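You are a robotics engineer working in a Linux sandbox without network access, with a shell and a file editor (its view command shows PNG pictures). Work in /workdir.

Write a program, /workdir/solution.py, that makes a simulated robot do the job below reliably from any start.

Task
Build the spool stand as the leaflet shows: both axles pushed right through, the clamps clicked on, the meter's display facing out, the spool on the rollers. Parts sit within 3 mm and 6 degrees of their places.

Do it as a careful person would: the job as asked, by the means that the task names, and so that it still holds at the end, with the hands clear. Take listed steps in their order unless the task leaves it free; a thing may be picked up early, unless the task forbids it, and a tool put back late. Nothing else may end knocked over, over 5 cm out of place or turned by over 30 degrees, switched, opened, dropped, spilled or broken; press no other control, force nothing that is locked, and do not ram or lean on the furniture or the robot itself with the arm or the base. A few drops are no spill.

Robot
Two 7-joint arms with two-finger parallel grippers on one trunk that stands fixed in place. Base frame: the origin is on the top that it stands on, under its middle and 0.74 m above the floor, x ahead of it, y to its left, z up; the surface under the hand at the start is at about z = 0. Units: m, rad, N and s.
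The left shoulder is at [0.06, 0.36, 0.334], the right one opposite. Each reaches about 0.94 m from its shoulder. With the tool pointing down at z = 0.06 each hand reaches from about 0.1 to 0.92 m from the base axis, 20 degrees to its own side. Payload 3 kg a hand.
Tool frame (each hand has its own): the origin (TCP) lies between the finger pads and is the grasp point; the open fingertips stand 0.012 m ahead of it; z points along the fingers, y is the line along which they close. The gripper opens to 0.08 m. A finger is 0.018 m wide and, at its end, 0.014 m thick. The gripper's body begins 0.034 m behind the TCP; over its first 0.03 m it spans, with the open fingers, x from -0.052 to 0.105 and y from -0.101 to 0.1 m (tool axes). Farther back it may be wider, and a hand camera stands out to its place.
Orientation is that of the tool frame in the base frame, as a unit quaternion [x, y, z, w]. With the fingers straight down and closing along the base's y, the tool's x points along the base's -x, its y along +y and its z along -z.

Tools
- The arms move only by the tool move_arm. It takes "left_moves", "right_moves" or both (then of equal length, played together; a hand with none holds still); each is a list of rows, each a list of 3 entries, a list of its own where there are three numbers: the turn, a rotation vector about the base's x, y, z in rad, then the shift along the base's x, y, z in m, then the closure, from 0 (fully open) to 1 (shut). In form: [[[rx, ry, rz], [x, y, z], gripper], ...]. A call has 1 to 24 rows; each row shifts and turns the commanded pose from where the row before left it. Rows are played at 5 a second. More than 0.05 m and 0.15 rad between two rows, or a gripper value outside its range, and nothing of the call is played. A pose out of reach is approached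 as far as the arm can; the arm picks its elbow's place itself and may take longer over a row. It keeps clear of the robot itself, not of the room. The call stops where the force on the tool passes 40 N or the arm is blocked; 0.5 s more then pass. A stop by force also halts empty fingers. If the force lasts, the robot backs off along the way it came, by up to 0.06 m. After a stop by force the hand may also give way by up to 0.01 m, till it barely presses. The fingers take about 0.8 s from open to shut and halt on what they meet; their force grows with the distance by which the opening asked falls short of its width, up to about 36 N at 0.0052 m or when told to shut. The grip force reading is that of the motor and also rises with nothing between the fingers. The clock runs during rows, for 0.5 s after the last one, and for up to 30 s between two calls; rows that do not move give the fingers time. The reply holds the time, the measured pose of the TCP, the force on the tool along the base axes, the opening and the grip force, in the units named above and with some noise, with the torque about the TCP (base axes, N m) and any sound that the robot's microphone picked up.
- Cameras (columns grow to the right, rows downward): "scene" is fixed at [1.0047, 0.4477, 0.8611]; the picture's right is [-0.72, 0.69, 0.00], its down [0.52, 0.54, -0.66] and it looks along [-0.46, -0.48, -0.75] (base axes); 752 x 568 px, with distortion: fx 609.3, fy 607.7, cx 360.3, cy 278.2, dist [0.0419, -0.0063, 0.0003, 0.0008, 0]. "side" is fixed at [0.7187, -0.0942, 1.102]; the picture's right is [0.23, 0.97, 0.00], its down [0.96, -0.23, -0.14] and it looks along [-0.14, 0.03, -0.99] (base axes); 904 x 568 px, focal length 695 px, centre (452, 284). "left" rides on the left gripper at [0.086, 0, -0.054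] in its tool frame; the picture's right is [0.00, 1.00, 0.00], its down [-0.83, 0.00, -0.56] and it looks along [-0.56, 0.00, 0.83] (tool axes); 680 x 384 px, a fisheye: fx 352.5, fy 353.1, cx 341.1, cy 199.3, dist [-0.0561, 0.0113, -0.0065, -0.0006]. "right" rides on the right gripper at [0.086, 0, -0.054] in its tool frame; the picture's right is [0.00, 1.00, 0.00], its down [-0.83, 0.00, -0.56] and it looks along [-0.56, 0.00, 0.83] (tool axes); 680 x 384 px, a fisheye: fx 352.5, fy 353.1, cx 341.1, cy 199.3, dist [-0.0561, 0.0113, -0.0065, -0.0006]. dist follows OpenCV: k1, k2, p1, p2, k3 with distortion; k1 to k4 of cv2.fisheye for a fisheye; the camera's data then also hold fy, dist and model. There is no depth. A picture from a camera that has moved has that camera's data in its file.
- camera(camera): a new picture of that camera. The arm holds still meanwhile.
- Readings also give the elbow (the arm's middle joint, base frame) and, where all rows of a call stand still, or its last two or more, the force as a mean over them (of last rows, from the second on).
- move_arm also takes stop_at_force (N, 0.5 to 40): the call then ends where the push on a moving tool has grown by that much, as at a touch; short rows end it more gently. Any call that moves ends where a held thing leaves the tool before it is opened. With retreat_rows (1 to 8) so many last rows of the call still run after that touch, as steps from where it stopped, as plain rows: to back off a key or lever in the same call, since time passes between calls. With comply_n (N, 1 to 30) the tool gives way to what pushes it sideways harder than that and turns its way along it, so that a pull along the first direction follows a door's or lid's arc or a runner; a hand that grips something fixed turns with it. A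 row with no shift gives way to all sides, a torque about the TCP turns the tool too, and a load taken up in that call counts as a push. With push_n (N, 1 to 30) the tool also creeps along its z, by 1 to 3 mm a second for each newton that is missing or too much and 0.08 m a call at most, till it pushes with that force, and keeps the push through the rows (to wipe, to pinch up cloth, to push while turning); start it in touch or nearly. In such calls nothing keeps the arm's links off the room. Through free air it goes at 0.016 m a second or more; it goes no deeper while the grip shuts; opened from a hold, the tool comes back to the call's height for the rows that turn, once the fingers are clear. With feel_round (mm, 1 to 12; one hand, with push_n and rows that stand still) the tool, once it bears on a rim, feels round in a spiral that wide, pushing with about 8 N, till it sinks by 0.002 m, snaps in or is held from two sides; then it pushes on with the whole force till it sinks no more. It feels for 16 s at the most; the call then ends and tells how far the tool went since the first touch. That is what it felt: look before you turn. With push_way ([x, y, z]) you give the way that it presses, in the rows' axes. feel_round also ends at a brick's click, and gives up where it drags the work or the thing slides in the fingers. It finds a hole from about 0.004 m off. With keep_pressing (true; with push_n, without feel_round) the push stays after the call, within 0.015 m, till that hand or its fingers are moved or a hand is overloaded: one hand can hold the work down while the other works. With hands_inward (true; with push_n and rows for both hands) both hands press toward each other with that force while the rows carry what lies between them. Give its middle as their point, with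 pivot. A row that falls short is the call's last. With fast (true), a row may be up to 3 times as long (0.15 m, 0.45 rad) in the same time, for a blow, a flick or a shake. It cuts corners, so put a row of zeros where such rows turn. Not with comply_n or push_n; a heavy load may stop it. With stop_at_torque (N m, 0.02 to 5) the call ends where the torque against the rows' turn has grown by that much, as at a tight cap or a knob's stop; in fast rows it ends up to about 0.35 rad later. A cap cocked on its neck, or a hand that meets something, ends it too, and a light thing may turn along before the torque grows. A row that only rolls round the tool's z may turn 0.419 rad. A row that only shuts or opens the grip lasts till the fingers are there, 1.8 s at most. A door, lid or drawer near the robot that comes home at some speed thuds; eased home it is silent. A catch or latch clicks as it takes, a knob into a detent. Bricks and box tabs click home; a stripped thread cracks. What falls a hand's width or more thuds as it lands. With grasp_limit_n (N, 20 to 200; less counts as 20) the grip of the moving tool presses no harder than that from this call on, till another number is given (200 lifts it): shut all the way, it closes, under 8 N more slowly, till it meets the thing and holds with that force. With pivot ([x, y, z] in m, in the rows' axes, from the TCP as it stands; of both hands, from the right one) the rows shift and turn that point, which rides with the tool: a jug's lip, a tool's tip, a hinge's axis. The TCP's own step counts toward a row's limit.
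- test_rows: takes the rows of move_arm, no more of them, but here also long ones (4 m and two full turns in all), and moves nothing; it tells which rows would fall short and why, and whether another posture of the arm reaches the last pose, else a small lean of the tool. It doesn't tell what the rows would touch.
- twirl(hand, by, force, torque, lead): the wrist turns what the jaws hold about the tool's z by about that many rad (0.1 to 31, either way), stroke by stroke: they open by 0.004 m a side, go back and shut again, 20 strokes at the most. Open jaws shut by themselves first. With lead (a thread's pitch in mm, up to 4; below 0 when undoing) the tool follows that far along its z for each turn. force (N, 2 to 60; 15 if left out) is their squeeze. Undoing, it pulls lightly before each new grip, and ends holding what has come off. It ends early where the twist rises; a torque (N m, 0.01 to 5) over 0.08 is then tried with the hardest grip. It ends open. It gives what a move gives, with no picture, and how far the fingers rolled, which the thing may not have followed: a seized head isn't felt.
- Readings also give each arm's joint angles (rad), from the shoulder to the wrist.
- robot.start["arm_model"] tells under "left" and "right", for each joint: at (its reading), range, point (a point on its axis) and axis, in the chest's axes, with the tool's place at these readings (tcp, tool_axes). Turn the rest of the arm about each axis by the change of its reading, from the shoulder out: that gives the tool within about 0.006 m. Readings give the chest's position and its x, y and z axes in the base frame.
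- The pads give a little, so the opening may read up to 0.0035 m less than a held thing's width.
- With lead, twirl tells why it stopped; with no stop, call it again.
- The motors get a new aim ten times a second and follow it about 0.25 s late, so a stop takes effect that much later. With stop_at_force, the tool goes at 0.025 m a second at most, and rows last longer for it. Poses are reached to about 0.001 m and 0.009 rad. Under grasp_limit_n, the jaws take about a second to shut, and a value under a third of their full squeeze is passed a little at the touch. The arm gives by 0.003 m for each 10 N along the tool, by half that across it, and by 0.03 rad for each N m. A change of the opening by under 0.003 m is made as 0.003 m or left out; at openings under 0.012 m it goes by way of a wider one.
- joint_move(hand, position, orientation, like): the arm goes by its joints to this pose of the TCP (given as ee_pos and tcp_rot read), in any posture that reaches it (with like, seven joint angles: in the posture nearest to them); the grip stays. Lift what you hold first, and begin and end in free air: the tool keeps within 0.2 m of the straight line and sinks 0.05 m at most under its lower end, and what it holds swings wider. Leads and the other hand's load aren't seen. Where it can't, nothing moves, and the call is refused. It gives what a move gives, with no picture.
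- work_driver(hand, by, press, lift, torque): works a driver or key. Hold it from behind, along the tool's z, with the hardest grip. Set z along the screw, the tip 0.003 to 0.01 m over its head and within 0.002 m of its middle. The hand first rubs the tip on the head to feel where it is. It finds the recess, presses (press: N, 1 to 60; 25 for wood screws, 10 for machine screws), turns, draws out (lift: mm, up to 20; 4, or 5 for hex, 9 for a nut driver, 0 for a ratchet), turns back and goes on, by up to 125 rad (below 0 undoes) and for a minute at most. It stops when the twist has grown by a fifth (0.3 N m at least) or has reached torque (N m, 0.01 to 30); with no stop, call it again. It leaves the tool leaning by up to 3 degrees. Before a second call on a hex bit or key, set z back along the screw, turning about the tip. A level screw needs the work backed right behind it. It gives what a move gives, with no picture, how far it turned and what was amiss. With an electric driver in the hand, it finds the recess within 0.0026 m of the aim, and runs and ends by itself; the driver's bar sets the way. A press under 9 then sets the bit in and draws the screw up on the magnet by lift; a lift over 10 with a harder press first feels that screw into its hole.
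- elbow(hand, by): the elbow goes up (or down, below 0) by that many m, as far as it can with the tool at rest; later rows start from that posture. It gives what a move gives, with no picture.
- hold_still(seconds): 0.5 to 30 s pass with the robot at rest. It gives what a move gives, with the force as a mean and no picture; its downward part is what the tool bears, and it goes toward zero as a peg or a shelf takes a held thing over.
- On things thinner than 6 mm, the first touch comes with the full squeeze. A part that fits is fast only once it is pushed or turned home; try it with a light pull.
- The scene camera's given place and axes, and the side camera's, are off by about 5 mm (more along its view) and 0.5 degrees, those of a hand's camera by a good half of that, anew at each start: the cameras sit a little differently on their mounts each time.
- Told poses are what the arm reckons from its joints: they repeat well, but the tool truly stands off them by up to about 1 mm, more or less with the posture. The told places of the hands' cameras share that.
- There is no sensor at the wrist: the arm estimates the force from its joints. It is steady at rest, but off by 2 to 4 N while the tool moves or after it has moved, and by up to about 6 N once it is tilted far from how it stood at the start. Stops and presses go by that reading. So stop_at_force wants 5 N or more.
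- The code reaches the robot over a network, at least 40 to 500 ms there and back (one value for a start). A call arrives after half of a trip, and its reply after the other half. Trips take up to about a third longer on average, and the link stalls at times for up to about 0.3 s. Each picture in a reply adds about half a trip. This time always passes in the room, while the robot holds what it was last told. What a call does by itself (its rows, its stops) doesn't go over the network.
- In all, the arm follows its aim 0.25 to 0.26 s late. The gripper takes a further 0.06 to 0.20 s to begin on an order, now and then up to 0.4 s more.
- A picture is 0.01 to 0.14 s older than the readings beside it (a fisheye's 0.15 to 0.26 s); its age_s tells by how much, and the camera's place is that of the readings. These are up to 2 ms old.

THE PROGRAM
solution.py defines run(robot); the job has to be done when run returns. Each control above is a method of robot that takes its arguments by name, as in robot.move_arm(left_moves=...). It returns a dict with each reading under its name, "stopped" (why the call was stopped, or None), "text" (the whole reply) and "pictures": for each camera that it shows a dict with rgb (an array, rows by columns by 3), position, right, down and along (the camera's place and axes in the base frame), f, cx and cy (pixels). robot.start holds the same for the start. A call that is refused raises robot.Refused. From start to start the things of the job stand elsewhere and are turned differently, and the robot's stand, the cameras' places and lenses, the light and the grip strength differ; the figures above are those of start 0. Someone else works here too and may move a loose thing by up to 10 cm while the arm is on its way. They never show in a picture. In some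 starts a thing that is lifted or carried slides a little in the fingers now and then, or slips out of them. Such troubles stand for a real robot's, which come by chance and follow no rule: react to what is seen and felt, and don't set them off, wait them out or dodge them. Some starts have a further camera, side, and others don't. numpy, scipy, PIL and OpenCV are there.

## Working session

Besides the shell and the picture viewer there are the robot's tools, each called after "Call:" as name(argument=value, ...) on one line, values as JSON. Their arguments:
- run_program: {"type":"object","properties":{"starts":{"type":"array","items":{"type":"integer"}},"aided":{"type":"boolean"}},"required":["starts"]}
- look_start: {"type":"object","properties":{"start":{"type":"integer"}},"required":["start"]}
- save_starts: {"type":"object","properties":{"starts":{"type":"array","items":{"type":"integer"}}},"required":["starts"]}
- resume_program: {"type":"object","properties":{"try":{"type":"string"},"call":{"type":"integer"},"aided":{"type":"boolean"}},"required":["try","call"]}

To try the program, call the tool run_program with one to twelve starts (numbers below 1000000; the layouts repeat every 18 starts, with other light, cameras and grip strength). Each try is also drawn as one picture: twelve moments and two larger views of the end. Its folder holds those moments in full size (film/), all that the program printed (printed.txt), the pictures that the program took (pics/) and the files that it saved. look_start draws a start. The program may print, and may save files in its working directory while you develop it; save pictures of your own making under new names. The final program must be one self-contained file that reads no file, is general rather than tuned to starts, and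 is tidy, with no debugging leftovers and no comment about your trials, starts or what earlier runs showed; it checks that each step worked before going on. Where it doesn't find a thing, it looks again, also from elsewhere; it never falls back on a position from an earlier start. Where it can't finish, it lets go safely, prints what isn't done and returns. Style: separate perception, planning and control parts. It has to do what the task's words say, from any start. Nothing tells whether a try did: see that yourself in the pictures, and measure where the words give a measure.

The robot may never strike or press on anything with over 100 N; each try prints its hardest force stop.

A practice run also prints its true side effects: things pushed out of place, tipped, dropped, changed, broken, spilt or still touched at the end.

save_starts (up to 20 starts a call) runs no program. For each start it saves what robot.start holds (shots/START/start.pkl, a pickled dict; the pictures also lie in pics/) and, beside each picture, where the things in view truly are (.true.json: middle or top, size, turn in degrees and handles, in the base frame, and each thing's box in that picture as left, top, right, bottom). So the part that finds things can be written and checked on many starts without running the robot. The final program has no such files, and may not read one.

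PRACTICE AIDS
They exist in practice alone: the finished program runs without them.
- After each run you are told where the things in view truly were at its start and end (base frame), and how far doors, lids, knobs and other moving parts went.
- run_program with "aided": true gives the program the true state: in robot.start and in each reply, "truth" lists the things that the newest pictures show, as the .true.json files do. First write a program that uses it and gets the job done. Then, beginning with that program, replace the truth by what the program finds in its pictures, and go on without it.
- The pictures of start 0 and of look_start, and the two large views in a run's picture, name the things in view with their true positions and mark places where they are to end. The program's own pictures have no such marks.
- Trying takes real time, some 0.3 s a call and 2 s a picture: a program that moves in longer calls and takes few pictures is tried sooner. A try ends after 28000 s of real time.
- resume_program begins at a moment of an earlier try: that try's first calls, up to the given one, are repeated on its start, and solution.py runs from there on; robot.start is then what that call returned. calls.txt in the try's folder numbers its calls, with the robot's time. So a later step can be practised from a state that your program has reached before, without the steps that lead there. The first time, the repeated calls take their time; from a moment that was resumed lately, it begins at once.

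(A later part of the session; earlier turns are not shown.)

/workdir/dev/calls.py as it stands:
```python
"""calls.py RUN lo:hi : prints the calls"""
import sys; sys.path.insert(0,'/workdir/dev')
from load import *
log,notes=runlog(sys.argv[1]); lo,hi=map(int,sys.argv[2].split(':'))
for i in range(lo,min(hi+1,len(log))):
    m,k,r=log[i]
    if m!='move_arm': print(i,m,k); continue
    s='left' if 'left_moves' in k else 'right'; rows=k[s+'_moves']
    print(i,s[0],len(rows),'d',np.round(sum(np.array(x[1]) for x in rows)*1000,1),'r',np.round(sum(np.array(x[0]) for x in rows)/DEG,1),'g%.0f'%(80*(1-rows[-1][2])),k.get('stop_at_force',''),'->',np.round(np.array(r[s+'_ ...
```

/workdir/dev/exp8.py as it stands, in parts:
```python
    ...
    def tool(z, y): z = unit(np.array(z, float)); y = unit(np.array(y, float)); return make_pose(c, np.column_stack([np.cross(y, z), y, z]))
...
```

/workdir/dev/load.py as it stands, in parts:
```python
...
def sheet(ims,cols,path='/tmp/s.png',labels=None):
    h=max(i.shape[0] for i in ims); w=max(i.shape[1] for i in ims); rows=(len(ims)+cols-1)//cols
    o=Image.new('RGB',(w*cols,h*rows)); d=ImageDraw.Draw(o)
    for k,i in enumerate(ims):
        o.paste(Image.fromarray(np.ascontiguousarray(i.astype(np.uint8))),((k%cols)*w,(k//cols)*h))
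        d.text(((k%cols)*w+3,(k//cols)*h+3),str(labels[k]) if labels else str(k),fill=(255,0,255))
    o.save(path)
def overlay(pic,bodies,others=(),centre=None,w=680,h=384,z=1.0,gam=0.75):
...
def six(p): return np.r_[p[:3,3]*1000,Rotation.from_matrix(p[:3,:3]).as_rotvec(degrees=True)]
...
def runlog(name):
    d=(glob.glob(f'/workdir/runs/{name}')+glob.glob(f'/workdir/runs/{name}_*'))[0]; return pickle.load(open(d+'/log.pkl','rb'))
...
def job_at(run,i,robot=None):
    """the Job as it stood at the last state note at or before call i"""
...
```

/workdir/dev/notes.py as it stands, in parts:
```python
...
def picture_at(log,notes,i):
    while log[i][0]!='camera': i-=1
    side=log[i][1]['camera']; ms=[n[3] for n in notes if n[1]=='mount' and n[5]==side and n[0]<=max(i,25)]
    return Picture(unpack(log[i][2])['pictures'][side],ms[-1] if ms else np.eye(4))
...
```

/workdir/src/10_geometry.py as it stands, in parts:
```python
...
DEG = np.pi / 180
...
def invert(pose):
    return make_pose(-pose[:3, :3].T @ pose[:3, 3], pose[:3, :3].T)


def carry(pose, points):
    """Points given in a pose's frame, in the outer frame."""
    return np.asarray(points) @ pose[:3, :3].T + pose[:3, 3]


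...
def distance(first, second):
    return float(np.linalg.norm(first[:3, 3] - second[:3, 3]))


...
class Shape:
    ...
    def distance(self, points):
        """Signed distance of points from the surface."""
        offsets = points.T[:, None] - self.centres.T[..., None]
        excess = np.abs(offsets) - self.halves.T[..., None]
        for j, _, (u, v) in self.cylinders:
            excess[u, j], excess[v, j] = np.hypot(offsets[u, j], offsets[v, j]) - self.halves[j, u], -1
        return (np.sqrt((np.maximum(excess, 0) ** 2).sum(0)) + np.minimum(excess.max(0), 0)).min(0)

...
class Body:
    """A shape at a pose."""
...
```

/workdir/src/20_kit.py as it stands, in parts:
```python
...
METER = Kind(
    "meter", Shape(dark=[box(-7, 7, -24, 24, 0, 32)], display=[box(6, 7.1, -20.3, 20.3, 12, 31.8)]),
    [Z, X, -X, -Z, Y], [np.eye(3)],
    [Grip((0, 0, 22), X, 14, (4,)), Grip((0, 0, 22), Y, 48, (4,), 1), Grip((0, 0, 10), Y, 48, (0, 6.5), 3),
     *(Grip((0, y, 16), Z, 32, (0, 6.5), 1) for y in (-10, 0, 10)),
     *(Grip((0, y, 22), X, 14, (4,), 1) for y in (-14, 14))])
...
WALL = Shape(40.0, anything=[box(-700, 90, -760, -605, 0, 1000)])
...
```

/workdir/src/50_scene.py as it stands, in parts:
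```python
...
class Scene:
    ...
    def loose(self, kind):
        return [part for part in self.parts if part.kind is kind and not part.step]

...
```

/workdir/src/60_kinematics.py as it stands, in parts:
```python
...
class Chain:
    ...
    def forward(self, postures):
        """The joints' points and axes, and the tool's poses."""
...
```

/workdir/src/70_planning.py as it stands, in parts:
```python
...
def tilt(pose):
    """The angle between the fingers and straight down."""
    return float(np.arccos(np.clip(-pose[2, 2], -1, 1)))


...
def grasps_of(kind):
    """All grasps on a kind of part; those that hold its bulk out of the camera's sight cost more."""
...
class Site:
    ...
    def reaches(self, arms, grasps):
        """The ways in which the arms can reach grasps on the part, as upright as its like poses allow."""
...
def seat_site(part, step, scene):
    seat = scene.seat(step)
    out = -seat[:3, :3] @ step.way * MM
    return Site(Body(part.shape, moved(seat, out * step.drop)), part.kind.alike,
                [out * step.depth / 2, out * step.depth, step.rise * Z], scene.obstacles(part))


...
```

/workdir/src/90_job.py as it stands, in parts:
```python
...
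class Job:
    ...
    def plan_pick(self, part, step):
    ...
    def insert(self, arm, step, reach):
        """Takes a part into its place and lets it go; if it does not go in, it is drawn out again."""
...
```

```bash
cd /workdir && export OMP_NUM_THREADS=1 && python dev/notes.py 026_start34 340:600 confirm display held trouble hand push seated | cut -c1-170 | tail -42; python dev/calls.py 026_start34 395:454 | cut -c1-170
```

```text
341 seated clamp  0.99 0.93 err [-0.2  1.6  0.4]
344 confirm guide  0.97 (1.00 True) err [-1.7  0.5 -0. ]
346 confirm guide  0.99 (1.00 True) err [ 0.2 -0.5  0. ]
353 held guide  0 [369.6 -64.5  48.3   0.1   0.3  45. ] err [-0.  -1.  -0.4]
357 push guide  0.37 (None [-1.1  1.  -0.8] [-0.8  0.1 -0.4  0.3  0.  -0. ]) 
358 held guide  0 [371.8 -68.   18.6  -0.1   0.3  44.9] err [ 1.  -1.  -0.6]
361 seated guide  0.89 0.99 err [ 0.6 -0.9 -0.5]
367 confirm meter  0.54 (0.67 True) err [7.6 1.  0. ]
367 display meter  0.04 (0.00 0.04 0.00 -0.03) err [7.6 1.  0. ]
369 confirm meter  0.36 (0.91 True) err [10.3  2.6  0.1]
369 trouble   0 the meter is not where it was 
379 confirm meter  1.00 (0.75 True) err [ 0.1 -0.6  0.1]
379 display meter  0.04 (0.00 -0.04 0.00 0.04) err [ 0.1 -0.6  0.1]
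383 confirm meter  0.72 (0.97 True) err [-0.9  2.1 -0. ]
392 held meter  0 [ 542.4 -105.7  129.6 -100.4 -110.4   54.6] err [1.  2.7 2.2]
392 held meter  0 [ 542.6 -101.5  129.5 -100.6 -110.7   54.8] err [1.  2.9 2.3]
395 display meter  1.26 (-0.61 0.00 1.26 0.00) err [1.  2.9 2.3]
407 confirm meter  1.00 (0.86 False) err [-0.9  2.7 -0.9]
407 display meter  0.01 (0.00 -0.00 0.00 0.01) err [-0.9  2.7 -0.9]
409 confirm meter  0.68 (0.92 True) err [-1.1  1.9  0.3]
420 confirm meter  0.95 (0.82 True) err [-0.1  2.7  0. ]
420 display meter  0.03 (0.00 -0.02 0.00 0.03) err [-0.1  2.7  0. ]
422 confirm meter  0.80 (0.98 True) err [-2.1  1.4  0.2]
430 held meter  0 [ 574.1 -171.2  153.3   25.7   69.2   94.2] err [-0.9  1.1  1.7]
433 hand meter  0.75 0 err [-0.8  0.1 -0.1]
440 trouble   0 the right arm was stopped: stopped in row 3 (right hand): th 
441 trouble   0 the right arm was stopped: stopped in row 2 (right hand): th 
442 trouble   0 the right arm was stopped: stopped in row 2 (right hand): th 
443 trouble   0 the right arm was stopped: stopped in row 2 (right hand): th 
444 trouble   0 the right arm was stopped: stopped in row 2 (right hand): th 
445 trouble   0 the right arm was stopped: stopped in row 3 (right hand): th 
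448 confirm meter  0.69 (0.87 False) err [-0.1  1.6 -4.3]
448 display meter  0.00 (0.00 0.00 0.00 0.00) err [-0.1  1.6 -4.3]
448 trouble   0 the right arm can't reach there 
395 camera {'camera': 'left'}
396 l 3 d [12.  73.  12.5] r [0. 0. 0.] g30  -> [557.9  89.7 150. ] F [-0.6, 3.2, -1.9] w29.6  
397 l 19 d [-78.9 331.5 180.1] r [89.5 12.7 30. ] g30  -> [480.1 420.9 331.3] F [0.7, -0.9, 0.6] w29.6  
398 r 24 d [-262.7  121.9  -68.7] r [-52.6 -42.4  76.1] g0  -> [275.2   7.8  55.1] F [1.0, 0.4, -1.8] w47.1  
399 r 1 d [0 0 0] r [0. 0. 0.] g0  -> [275.4   7.8  55.2] F [1.0, 0.6, -1.7] w47.1  
400 elbow {'hand': 'right', 'by': 0.3}
401 r 2 d [  0.   0. -18.] r [0. 0. 0.] g0  -> [275.6   7.4  37.1] F [-1.7, 0.3, -0.4] w47.1  
402 r 10 d [  0.   0. -15.] r [0. 0. 0.] g0 6 -> [276.2   8.4  25.7] F [-0.9, 0.6, 1.4] w47.1 stopped in row 10 (right hand): the forc 
403 r 2 d [0 0 0] r [0. 0. 0.] g66  -> [275.2   8.3  25.6] F [-0.5, -0.8, 1.0] w66.1  
404 r 6 d [ 0.4 -0.7 45. ] r [0. 0. 0.] g66  -> [275.7   6.7  69.9] F [1.7, -1.3, -0.9] w66.1  
405 r 13 d [ 37.4 -64.4  99.9] r [12.1  6.9 -0.3] g66  -> [313.4 -57.9 170.5] F [0.4, 0.9, 0.4] w66.1  
406 elbow {'hand': 'right', 'by': 0.3}
407 camera {'camera': 'right'}
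408 r 10 d [ -32.8   56.5 -104.7] r [-15.5  -9.4   0. ] g54  -> [280.2  -0.9  65. ] F [2.4, -0.8, -0.4] w54.0  
409 camera {'camera': 'right'}
410 r 3 d [  1.7  -3.  -14.1] r [2.4 2.1 0.3] g54  -> [282.7  -3.8  51.7] F [1.0, 2.1, -0.1] w54.0  
411 r 9 d [ -0.    0.  -29.8] r [0. 0. 0.] g54 8 -> [282.3  -3.7  21.7] F [2.3, -0.7, -1.7] w54.0  
412 r 2 d [0 0 0] r [0. 0. 0.] g0  -> [282.3  -3.7  21.8] F [2.0, -0.5, -1.0] w47.1  
413 r 3 d [ 0.  0. 20.] r [0. 0. 0.] g0  -> [282.5  -3.6  41.7] F [0.5, -0.3, -2.0] w47.1  
414 r 6 d [-34.1  32.   10.4] r [  0.1  -0.  -15. ] g0  -> [248.5  28.2  52.3] F [-0.8, -0.3, -1.7] w47.1  
415 r 2 d [  0.   0. -18.] r [0. 0. 0.] g0  -> [248.8  28.7  34. ] F [0.4, 1.5, -0.2] w47.1  
416 r 10 d [  0.   0. -15.] r [0. 0. 0.] g0 6 -> [248.8  27.9  21.8] F [0.4, -1.8, -2.9] w47.1 stopped in row 10 (right hand): the forc 
417 r 2 d [0 0 0] r [0. 0. 0.] g58  -> [248.8  27.9  21.8] F [0.4, -1.8, -2.8] w58.1  
418 r 6 d [ 0.2 -0.  45. ] r [0. 0. 0.] g58  -> [248.7  27.7  66.3] F [-0.7, 0.1, -0.7] w58.1  
419 r 14 d [ 33.2 -54.8 104.3] r [13.7  6.  14.3] g58  -> [281.5 -26.4 170.5] F [0.0, 0.9, -0.6] w58.1  
420 camera {'camera': 'right'}
421 r 14 d [ -24.6   64.3 -104.5] r [ -7.6 -14.9  74.6] g42  -> [256.6  38.1  66. ] F [-0.5, 0.7, -1.7] w42.2  
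422 camera {'camera': 'right'}
423 r 3 d [ -2.   -1.3 -14.8] r [0.  0.  0.1] g42  -> [254.7  36.7  51.7] F [0.6, 1.4, -1.6] w42.2  
424 r 2 d [ 0.7 -0.5 -0. ] r [-0.3 -0.   0.2] g42  -> [255.   36.5  51.4] F [-0.9, 0.6, -0.9] w42.2  
425 r 2 d [ 0.5 -0.4 -0. ] r [0. 0. 0.] g42  -> [256.2  36.2  51.1] F [-0.3, 0.9, -1.0] w42.2  
426 r 9 d [ -0.   -0.  -29.4] r [0. 0. 0.] g42 8 -> [255.9  36.1  21.9] F [0.9, -1.0, -0.5] w42.2  
427 r 2 d [0 0 0] r [0. 0. 0.] g0  -> [255.8  36.2  22. ] F [0.8, -0.8, -0.4] w31.2  
428 r 3 d [ 0.  0. 20.] r [0. 0. 0.] g0  -> [255.6  35.6  42. ] F [-0.4, 1.0, -0.3] w31.2  
429 r 20 d [ 338.3 -203.9  110.4] r [ 45.   46.3 -66.2] g0  -> [ 594.2 -169.1  152.9] F [1.8, -1.9, 0.5] w31.2  
430 camera {'camera': 'right'}
431 l 23 d [ 165.  -473.  -135.6] r [-80.8   8.9 -39.8] g60  -> [646.3 -52.1 195. ] F [0.3, 3.6, 0.8] w59.7  
432 l 6 d [-32.9 -64.7 -18.8] r [0. 0. 0.] g60  -> [ 613.5 -117.   176.1] F [1.0, 3.7, -0.7] w59.7  
433 camera {'camera': 'left'}
434 l 3 d [ -7.5 -13.1  -6.2] r [-1.1 -0.   1.8] g60  -> [ 605.6 -130.   169.9] F [1.1, 4.0, 1.7] w59.7  
435 l 9 d [-12.8 -27.5  -7.3] r [0. 0. 0.] g60 8 -> [ 593.1 -157.8  162.3] F [2.7, 4.2, 0.8] w59.7  
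436 l 2 d [0 0 0] r [0. 0. 0.] g0  -> [ 593.2 -157.7  162.2] F [4.3, 5.1, 0.6] w47.5  
437 r 2 d [0 0 0] r [0. 0. 0.] g44  -> [ 594.1 -168.7  152.9] F [0.1, -2.3, 0.7] w44.1  
438 r 6 d [ 19.5 -39.   11.2] r [0. 0. 0.] g44  -> [ 613.9 -207.3  163.3] F [1.0, -1.4, 0.6] w44.1  
439 r 3 d [ 32.5 -65.   18.6] r [0. 0. 0.] g44  -> [ 646.  -272.7  182.6] F [0.4, -2.0, 1.1] w44.1  
440 r 24 d [-153.2 -116.7  141.3] r [-106.3   37.6  -88.7] g44  -> [ 645.2 -271.   214.3] F [0.0, -0.4, 1.3] w44.1 stopped in row 3 (right hand): the arm w 
441 r 24 d [-18.8 130.3 108.9] r [-136.7   19.4  -46.4] g44  -> [ 640.4 -265.1  223.4] F [1.2, -0.7, -0.4] w44.1 stopped in row 2 (right hand): the arm w 
442 r 24 d [-14.  124.4  99.8] r [-137.2   18.1  -45.9] g44  -> [ 639.  -264.   225.6] F [1.2, -1.1, 0.5] w44.1 stopped in row 2 (right hand): the arm w 
443 r 24 d [-12.6 123.3  97.6] r [-137.4   17.6  -45.5] g44  -> [ 636.2 -261.1  230.9] F [-1.3, -1.5, 0.7] w44.1 stopped in row 2 (right hand): the arm w 
444 r 24 d [ -9.8 120.4  92.3] r [-137.7   17.   -45.2] g44  -> [ 634.  -257.8  239.7] F [1.6, -0.9, 0.9] w44.1 stopped in row 2 (right hand): the arm w 
445 r 24 d [ -7.6 117.1  83.5] r [-138.1   16.5  -44.7] g44  -> [ 631.7 -255.7  247.9] F [-0.6, -1.8, 0.7] w44.1 stopped in row 3 (right hand): the force 
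446 r 24 d [ -5.3 115.   75.3] r [-137.8   15.8  -44.5] g44  -> [ 627.5 -141.2  323.4] F [0.8, 0.5, 0.1] w44.1  
447 r 2 d [0 0 0] r [0. 0. 0.] g44  -> [ 627.4 -141.3  323.5] F [0.6, 0.5, 0.2] w44.1  
448 camera {'camera': 'right'}
449 r 12 d [-146.4 -259.3    6.8] r [  6.  -23.  -30.8] g66  -> [ 480.7 -399.8  330.2] F [0.8, 1.2, -0.6] w66.1  
450 elbow {'hand': 'right', 'by': 0.3}
451 l 24 d [-60.3  80.5 -97.4] r [ -1.1 -69.9 -84.8] g0  -> [ 561.1 -113.5  110. ] F [0.2, 1.8, -0.5] w20.5 stopped in row 12 (left hand): the held  
452 l 24 d [-71.  466.8 201.7] r [57.7  0.9 89.5] g0  -> [489.  353.  312.1] F [2.4, 1.7, -2.2] w0.0  
453 l 3 d [-10.1  66.7  18.3] r [ 5.7 -2.  14.4] g0  -> [479.6 419.9 331. ] F [0.5, 0.4, -1.0] w0.0  
454 elbow {'hand': 'left', 'by': 0.3}
```

```bash
cd /workdir && export OMP_NUM_THREADS=1 && python dev/calls.py 026_start24 476:507 | cut -c1-150; cat dev/t_plan.py | head -30; cat > /tmp/a.py <<'EOF'
import sys; sys.path.insert(0,'/workdir/dev')
from load import *
def desc(r):
    g=r.grasp.grip
    return '%s grip%s ax%s w%d tilt%.0f cost%.1f+%.1f tight%.1f'%(r.arm.side,g.spot,g.axis.round(1),g.width,tilt(r.tool)/DEG,r.grasp.cost,r.cost,r.tightness)+' toolx%s z%s'%(r.tool[:3,0].round(1),r.tool[:3,2].round(1))
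job,step=job_at('026_start24',505)
s=job.scene; m=s.loose(METER)[0]; print(six(m.pose),m.held,m.display_seen)
seats=seat_site(m,step,s).reaches(job.arms,grasps_of(METER))
ok=[r for r in seats if np.isfinite(r.tightness)]
for r in sorted(ok,key=lambda r:r.grasp.cost+r.cost+r.tightness)[:24]: print(desc(r))
print(len(ok))
print('pick',desc(job.plan_pick(m,step)))
EOF
python /tmp/a.py
```

```text
476 camera {'camera': 'left'}
477 l 17 d [ 51.5  -2.2 -83.7] r [-28.   51.4 100. ] g32  -> [519.8 389.5  71.1] F [-1.1, -0.1, 1.8] w31.9  
478 camera {'camera': 'left'}
479 l 3 d [ -1.6  -6.2 -13.1] r [0.  0.  1.1] g32  -> [518.2 384.4  58.2] F [0.2, -1.4, 2.4] w31.9  
480 l 2 d [ 0.3 -1.   0.5] r [0. 0. 0.] g32  -> [518.1 383.   58.1] F [0.9, -0.9, 1.6] w31.9  
481 l 9 d [ -2.3 -14.2 -24.9] r [0. 0. 0.] g32 8 -> [515.9 368.   33.7] F [-0.3, -0.6, 1.9] w31.9  
482 l 2 d [0 0 0] r [0. 0. 0.] g0  -> [515.8 368.   33.6] F [-0.3, -0.6, 2.0] w13.4  
483 l 3 d [ 0.  0. 20.] r [0. 0. 0.] g0  -> [516.1 368.3  54. ] F [-1.0, -2.2, -0.3] w13.4  
484 l 10 d [ 42.3 -19.2   9.9] r [  0.5  -0.4 -35.9] g0  -> [558.3 349.6  63.4] F [-2.0, -3.1, 2.4] w13.4  
485 l 2 d [  0.   0. -18.] r [0. 0. 0.] g0  -> [558.3 349.5  45.3] F [0.1, -0.9, 1.1] w13.4  
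486 l 10 d [  0.   0. -15.] r [0. 0. 0.] g0 6 -> [559.  349.1  33.6] F [-0.6, -2.2, 1.5] w13.4 stopped in row 10 (left hand): the force 
487 l 2 d [0 0 0] r [0. 0. 0.] g32  -> [559.  349.1  33.5] F [-0.8, -2.3, 1.2] w32.4  
488 l 6 d [15.8 15.8 39. ] r [0. 0. 0.] g32  -> [574.4 365.4  72.8] F [-0.8, -1.6, 1.3] w32.4  
489 l 22 d [-51.9  43.9 106.8] r [ -3.3 -60.2 -94.1] g32  -> [521.8 409.5 179.5] F [-0.4, 0.3, 0.6] w32.4  
490 camera {'camera': 'left'}
491 l 20 d [  43.6  -54.1 -102.1] r [  0.5   1.6 -77.6] g32  -> [564.8 355.2  76.7] F [-0.1, -0.6, 1.5] w32.4  
492 camera {'camera': 'left'}
493 l 3 d [ -5.5  -2.4 -14.6] r [ 0.  -0.   2.7] g32  -> [559.2 353.   62.7] F [-0.2, -1.6, 1.8] w32.4  
494 l 2 d [ 1.4 -0.6 -0.2] r [0.  0.  0.3] g32  -> [560.8 351.9  62.2] F [0.3, -1.4, 1.7] w32.4  
495 l 9 d [ -5.4  -5.4 -28.4] r [0. 0. 0.] g32 8 -> [555.4 346.6  33.2] F [0.6, 0.3, 2.1] w32.4  
496 l 2 d [0 0 0] r [0. 0. 0.] g0  -> [555.3 346.7  33.1] F [0.5, 0.3, 2.2] w13.4  
497 l 3 d [ 0.  0. 20.] r [0. 0. 0.] g0  -> [555.  346.9  53.1] F [0.2, -1.1, 1.2] w13.4  
498 l 4 d [ 1.5  2.3 10.2] r [ -0.2   0.2 -15.4] g0  -> [556.5 349.1  63.4] F [0.2, -1.6, 1.2] w13.4  
499 l 2 d [  0.   0. -18.] r [0. 0. 0.] g0  -> [556.4 349.2  45. ] F [-2.0, -1.3, 0.7] w13.4  
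500 l 10 d [  0.   0. -15.] r [0. 0. 0.] g0 6 -> [557.  348.7  32.9] F [-0.9, -1.3, 2.6] w13.4 stopped in row 10 (left hand): the force 
501 l 2 d [0 0 0] r [0. 0. 0.] g32  -> [557.  348.7  32.9] F [-0.8, -1.3, 2.2] w31.4  
502 l 6 d [10.4  5.7 43.4] r [0. 0. 0.] g32  -> [567.3 354.6  76.5] F [-0.2, -1.3, 1.1] w31.4  
503 l 24 d [-46.2  54.6 102.9] r [-0.5 -4.  90.3] g32  -> [520.6 408.7 179.5] F [-1.2, -1.0, 1.8] w31.4  
504 l 1 d [0 0 0] r [0. 0. 0.] g32  -> [520.6 408.6 179.4] F [-1.2, -1.0, 1.7] w31.4  
505 camera {'camera': 'left'}
506 l 22 d [  48.3  -53.6 -101.9] r [  1.4   2.2 -90.4] g32  -> [569.5 354.9  76.9] F [-0.9, -1.2, 1.8] w31.4  
507 camera {'camera': 'left'}
import sys; sys.path.insert(0,'/workdir/dev')
import load; from load import *
def scene_of(n):
    R=Replay(f'015_start{n}'); job=Job(R); s=job.scene
    for k,p in pickle.load(open(f'/tmp/parts{n}.pkl','rb')):
        if k=='board': s.board=p
        elif k=='leaflet': s.leaflet=[Body(LEAFLET,p)]
        else: s.parts.append(Part(KIND[k].shape,p,KIND[k]))
    return job,s
def desc(r,kind): return f"{r.arm.side[0]} grip{[i for i,g in enumerate(kind.grips) if g is r.grasp.grip][0]} tilt{tilt(r.tool)/DEG:.0f} yaw{np.arctan2(-r.tool[1,0],-r.tool[0,0])/DEG:.0f} open{r.opening:.0f} c{r.cost:.1f} t{r.tightness:.1f}"
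def plan(job,s,part,step):
    t=time.time(); k=step.kind
    picks=pick_reaches(job.arms,part,s); seats=seat_site(part,step,s).reaches(job.arms,grasps_of(k)); t1=time.time()
    r=plan_direct(picks,seats); out=''
    if r:
        a=r.arm; a.load,a.grasp=part,r.grasp; q=plan_seat(a,step,s); a.load=None
        out=desc(r,k)+' -> '+(desc(q,k) if q else 'NONE')
    else:
        try: r,q,m=plan_handover(picks,seats,k.shape,s); out='HAND '+desc(r,k)+' -> '+desc(q,k)+f' at {m[:3,3]} tilts {tilt(m@r.grasp.pose)/DEG:.0f} {tilt(m@q.grasp.pose)/DEG:.0f}'
        except Trouble as e: out='FAIL'
    print(k.name,len(picks),len(seats),'%.1f %.1f'%(t1-t,time.time()-t1),out)
if __name__=='__main__':
  for n in sys.argv[1:]:
    job,s=scene_of(n); print('==',n)
    for step in STEPS:
        part=s.loose(step.kind)[0]; b=s.bedded(part.kind,part.pose,part.middle+Z); print('  ' if b is not None else 'NB',end=''); part.pose=part.pose if b is None else b; plan(job,s,part,step)
        part.pose=s.seat(step); part.step=step
[556.24 348.39   7.54   0.24  -0.17 119.67] False True
right grip(0, 0, 22) ax[0. 1. 0.] w48 tilt15 cost1.0+2.4 tight0.0 toolx[-1.   0.   0.3] z[-0.3  0.  -1. ]
right grip(0, 0, 22) ax[0. 1. 0.] w48 tilt30 cost1.0+2.4 tight0.0 toolx[-0.9  0.   0.5] z[-0.5  0.  -0.9]
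left grip(0, 0, 22) ax[0. 1. 0.] w48 tilt15 cost1.0+2.5 tight0.0 toolx[ 1.  -0.  -0.3] z[-0.3  0.  -1. ]
left grip(0, 0, 22) ax[0. 1. 0.] w48 tilt15 cost1.0+2.5 tight0.0 toolx[-1.   0.   0.3] z[-0.3  0.  -1. ]
left grip(0, 0, 22) ax[0. 1. 0.] w48 tilt30 cost1.0+2.6 tight0.0 toolx[-0.9  0.   0.5] z[-0.5  0.  -0.9]
left grip(0, 0, 22) ax[0. 1. 0.] w48 tilt30 cost1.0+2.6 tight0.0 toolx[ 0.9 -0.  -0.5] z[-0.5  0.  -0.9]
right grip(0, 0, 22) ax[0. 1. 0.] w48 tilt15 cost1.0+2.6 tight0.0 toolx[ 1.  -0.  -0.3] z[-0.3  0.  -1. ]
right grip(0, 0, 22) ax[0. 1. 0.] w48 tilt30 cost1.0+2.7 tight0.0 toolx[ 0.9 -0.  -0.5] z[-0.5  0.  -0.9]
left grip(0, 0, 22) ax[0. 1. 0.] w48 tilt0 cost1.0+3.0 tight0.0 toolx[ 1. -0.  0.] z[ 0. -0. -1.]
right grip(0, 0, 22) ax[0. 1. 0.] w48 tilt0 cost1.0+3.0 tight0.0 toolx[-1.  0. -0.] z[ 0. -0. -1.]
left grip(0, 0, 22) ax[0. 1. 0.] w48 tilt0 cost1.0+3.1 tight0.0 toolx[-1.  0. -0.] z[ 0. -0. -1.]
right grip(0, 0, 22) ax[0. 1. 0.] w48 tilt0 cost1.0+3.1 tight0.0 toolx[ 1. -0.  0.] z[ 0. -0. -1.]
right grip(0, 0, 22) ax[0. 1. 0.] w48 tilt45 cost1.0+3.4 tight0.0 toolx[-0.7  0.   0.7] z[-0.7  0.  -0.7]
left grip(0, 0, 22) ax[0. 1. 0.] w48 tilt45 cost1.0+3.8 tight0.0 toolx[-0.7  0.   0.7] z[-0.7  0.  -0.7]
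right grip(0, 0, 10) ax[0. 1. 0.] w48 tilt15 cost3.3+3.0 tight3.0 toolx[-1.   0.   0.3] z[-0.3  0.  -1. ]
left grip(0, 0, 10) ax[0. 1. 0.] w48 tilt15 cost3.3+3.1 tight3.0 toolx[ 1.  -0.  -0.3] z[-0.3  0.  -1. ]
left grip(0, 0, 10) ax[0. 1. 0.] w48 tilt15 cost3.3+3.1 tight3.0 toolx[-1.   0.   0.3] z[-0.3  0.  -1. ]
right grip(0, 0, 10) ax[0. 1. 0.] w48 tilt15 cost3.3+3.3 tight3.0 toolx[ 1.  -0.  -0.3] z[-0.3  0.  -1. ]
18
pick left grip(0, 0, 22) ax[1. 0. 0.] w14 tilt15 cost0.0+1.5 tight0.0 toolx[ 0.8  0.5 -0.3] z[-0.2 -0.1 -1. ]
```

```bash
cd /workdir && export OMP_NUM_THREADS=1 && cat > /tmp/a.py <<'EOF'
import sys; sys.path.insert(0,'/workdir/dev')
from load import *
job,step=job_at('026_start34',441)
log,notes=runlog('026_start34'); s=job.scene; a=job.arms[1]
print(six(s.board))
wall=Body(WALL,s.board)
for i in (429,438,439,440,441,442,443,444,445,446):
    r=log[i][2]; q=np.array(r['right_joint angles']); pts,_,t=a.chain.forward(q[None])
    print(i,q,'wall gaps',np.round(WALL.distance(carry(invert(s.board),pts[0]))*1000)[3:], 'wrist',np.round(carry(invert(s.board),pts[0,[3,5,6]])*1000).tolist(), (r['stopped'] or '')[28:80])
print(a.chain.low,a.chain.high)
EOF
python /tmp/a.py; ls runs/026_start34/film
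```

```text
[417.04 -21.76  -0.    -0.     0.    45.09]
429 [-0.09  0.7   0.11  1.77  1.01  1.59 -2.98] wall gaps [420. 219. 219. 284.] wrist [[-313.0, -185.0, 522.0], [-86.0, -386.0, 273.0], [-10.0, -321.0, 177.0]] 
438 [-0.14  0.73  0.1   1.69  0.97  1.67 -2.96] wall gaps [407. 178. 178. 243.] wrist [[-321.0, -198.0, 514.0], [-101.0, -427.0, 283.0], [-23.0, -362.0, 188.0]] 
439 [-0.22  0.81  0.07  1.5   0.91  1.8  -2.9 ] wall gaps [382. 110. 110. 174.] wrist [[-334.0, -223.0, 493.0], [-128.0, -495.0, 299.0], [-47.0, -431.0, 207.0]] 
440 [-0.23  0.74  0.08  1.52  0.92  1.82 -2.87] wall gaps [389. 112. 112. 176.] wrist [[-340.0, -216.0, 510.0], [-130.0, -493.0, 328.0], [-46.0, -429.0, 238.0]] ): the arm was blocked; the commanded pose is now th
441 [-0.23  0.73  0.09  1.53  0.92  1.84 -2.85] wall gaps [393. 116. 116. 182.] wrist [[-341.0, -212.0, 516.0], [-128.0, -489.0, 336.0], [-44.0, -423.0, 248.0]] ): the arm was blocked; the commanded pose is now th
442 [-0.23  0.72  0.1   1.54  0.92  1.84 -2.84] wall gaps [393. 118. 118. 185.] wrist [[-342.0, -212.0, 516.0], [-127.0, -487.0, 336.0], [-44.0, -420.0, 248.0]] ): the arm was blocked (forearm on something outside
443 [-0.23  0.71  0.1   1.54  0.92  1.85 -2.83] wall gaps [395. 119. 119. 187.] wrist [[-343.0, -210.0, 519.0], [-127.0, -486.0, 340.0], [-44.0, -418.0, 252.0]] ): the arm was blocked; the commanded pose is now th
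444 [-0.23  0.7   0.11  1.55  0.93  1.86 -2.82] wall gaps [397. 122. 122. 191.] wrist [[-344.0, -208.0, 523.0], [-126.0, -483.0, 347.0], [-42.0, -414.0, 261.0]] ): the arm was blocked; the commanded pose is now th
445 [-0.23  0.68  0.11  1.56  0.93  1.87 -2.79] wall gaps [400. 125. 125. 195.] wrist [[-345.0, -205.0, 528.0], [-125.0, -480.0, 355.0], [-41.0, -410.0, 270.0]] ): the force on the tool passed its limit at 40 N (t
446 [ 0.6   0.51 -0.29  1.36  0.06  1.72 -0.21] wall gaps [556. 387. 387. 361.] wrist [[-277.0, -49.0, 572.0], [77.0, -218.0, 547.0], [104.0, -244.0, 414.0]] 
[-2.86 -1.73 -2.86  0.1  -2.86 -0.58 -3.65] [2.86 1.73 2.86 3.04 2.86 3.12 2.08]
00_0s.png
01_26s.png
02_90s.png
03_117s.png
04_150s.png
05_209s.png
06_263s.png
07_373s.png
08_466s.png
09_580s.png
10_808s.png
11_884s.png
```

```bash
cd /workdir && python -c "
from PIL import Image
a=Image.open('runs/026_start34/film/10_808s.png'); b=Image.open('runs/026_start34/film/00_0s.png'); print(a.size)
import glob
c=Image.open('shots/34/pics/000_scene.png') if glob.glob('shots/34/pics/000_scene.png') else b
o=Image.new('RGB',(a.width+c.width,max(a.height,c.height))); o.paste(a,(0,0)); o.paste(c,(a.width,0)); o.save('/tmp/s.png')"; ls shots/34/pics
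```

```text
(640, 400)
000_left.json
000_left.png
000_left.true.json
000_right.json
000_right.png
000_right.true.json
000_scene.json
000_scene.png
000_scene.true.json
000_side.json
000_side.png
000_side.true.json
```

View /tmp/s.png

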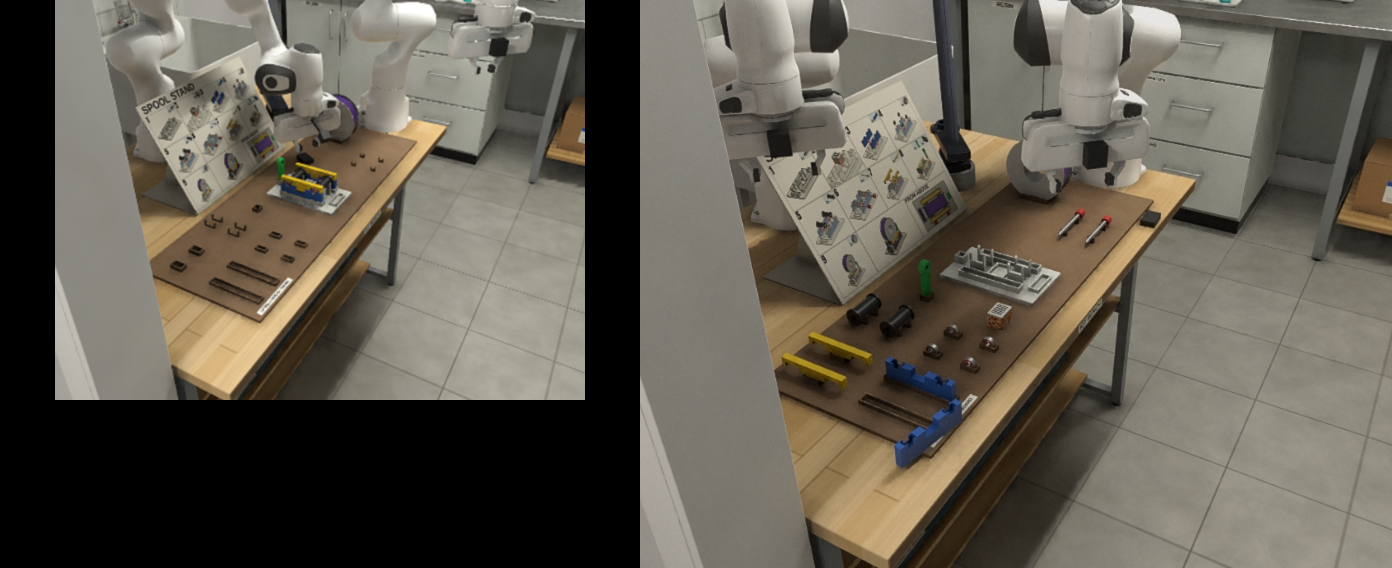

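```bash
cd /workdir && export OMP_NUM_THREADS=1 && cat > /tmp/a.py <<'EOF'
import sys; sys.path.insert(0,'/workdir/dev')
from load import *
for run in ['025_start1','025_start10','026_start20','026_start23','026_start24','026_start27','026_start29','026_start34']:
    job,step=job_at(run,100); log,notes=runlog(run); s=job.scene
    out=[]
    for a in job.arms:
        idx=[i for i,c in enumerate(log) if c[0]=='move_arm' and a.side+'_moves' in c[1]]
        q=np.array([log[i][2][a.side+'_joint angles'] for i in idx]); pts,_,t=a.chain.forward(q)
        for name,b in (('wall',Body(WALL,s.board)),('leaf',s.leaflet[0])):
            g=np.array([b.shape.distance(carry(invert(b.pose),pts[:,k])) for k in (4,6)])*1000
            k=np.argsort(g[0])[:2]
            if g[0].min()<200: out.append('%s %s wrist %s@%s flange %.0f'%(a.side[0],name,g[0,k].round(),[idx[j] for j in k],g[1].min()))
        out.append('%s z %.0f'%(a.side[0],pts[:,4,2].min()*1000))
    print(run,' | '.join(out))
EOF
python /tmp/a.py
```

```text
025_start1 l leaf wrist [195. 195.]@[368, 367] flange 168 | l z 231 | r wall wrist [158. 165.]@[322, 39] flange 153 | r leaf wrist [149. 150.]@[237, 238] flange 136 | r z 229
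025_start10 l leaf wrist [191. 191.]@[323, 325] flange 192 | l z 222 | r wall wrist [153. 167.]@[372, 39] flange 155 | r leaf wrist [152. 152.]@[203, 204] flange 137 | r z 209
026_start20 l leaf wrist [193. 193.]@[339, 341] flange 194 | l z 231 | r wall wrist [164. 171.]@[40, 284] flange 152 | r leaf wrist [136. 136.]@[215, 211] flange 122 | r z 210
026_start23 l z 243 | r wall wrist [172. 178.]@[41, 309] flange 155 | r leaf wrist [151. 152.]@[233, 237] flange 131 | r z 208
026_start24 l leaf wrist [199. 206.]@[428, 246] flange 189 | l z 231 | r wall wrist [166. 166.]@[37, 36] flange 154 | r leaf wrist [158. 159.]@[224, 225] flange 165 | r z 208
026_start27 l leaf wrist [194. 194.]@[342, 344] flange 197 | l z 230 | r wall wrist [173. 205.]@[283, 59] flange 172 | r leaf wrist [154. 154.]@[218, 217] flange 140 | r z 209
026_start29 l z 240 | r wall wrist [178. 183.]@[40, 277] flange 154 | r leaf wrist [194. 194.]@[208, 207] flange 190 | r z 212
026_start34 l z 247 | r wall wrist [108. 111.]@[439, 440] flange 159 | r leaf wrist [133. 134.]@[411, 390] flange 140 | r z 203
```

```bash
cd /workdir && export OMP_NUM_THREADS=1; cat > /tmp/a.py <<'EOF'
import sys; sys.path.insert(0,'/workdir/dev')
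from load import *
ims=[]
for run in ['026_start20','026_start34','026_start27']:
    log,notes=runlog(run)
    c=[n for n in notes if n[1]=='confirm' and n[2]=='spool']
    if c: ims.append(overlay(picture_at(log,notes,c[0][0]),[]))
    else: ims.append(overlay(picture_at(log,notes,[i for i,c in enumerate(log) if c[0]=='camera'][2]),[]))
log,notes=runlog('026_start27'); ims.append(overlay(picture_at(log,notes,[i for i,c in enumerate(log) if c[0]=='camera'][1]),[]))
sheet(ims,2)
EOF
python /tmp/a.py; python - <<'EOF'
import json,glob
for t in json.load(open(glob.glob('/workdir/shots/0/pics/000_scene.true.json')[0]))['things']:
    if 'spool' in t['name']: print(t)
EOF
```

```text
{'name': 'sample spool', 'centre': [0.41, 0.32, 0.08], 'size': [0.14, 0.14, 0.044], 'yaw': -142.0, 'tilt': 90, 'foot_top_z': [0.01, 0.15], 'box': [544, 320, 628, 413]}Traceback (most recent call last):
  File "/tmp/a.py", line 7, in <module>
    if c: ims.append(overlay(picture_at(log,notes,c[0][0]),[]))
                             ^^^^^^^^^^
NameError: name 'picture_at' is not defined
```

View /tmp/s.png

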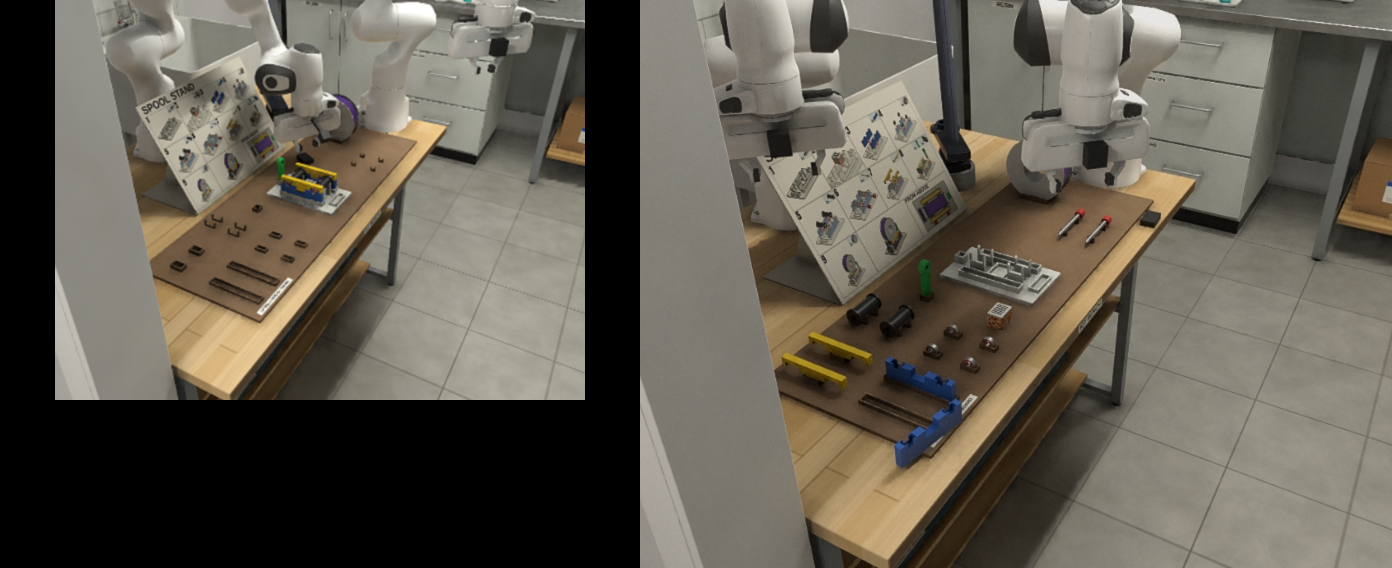

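```bash
cd /workdir && export OMP_NUM_THREADS=1 && sed -i 's/^from load import \*/from load import *; from notes import picture_at/' /tmp/a.py && python /tmp/a.py
```

```text
(no output)
```

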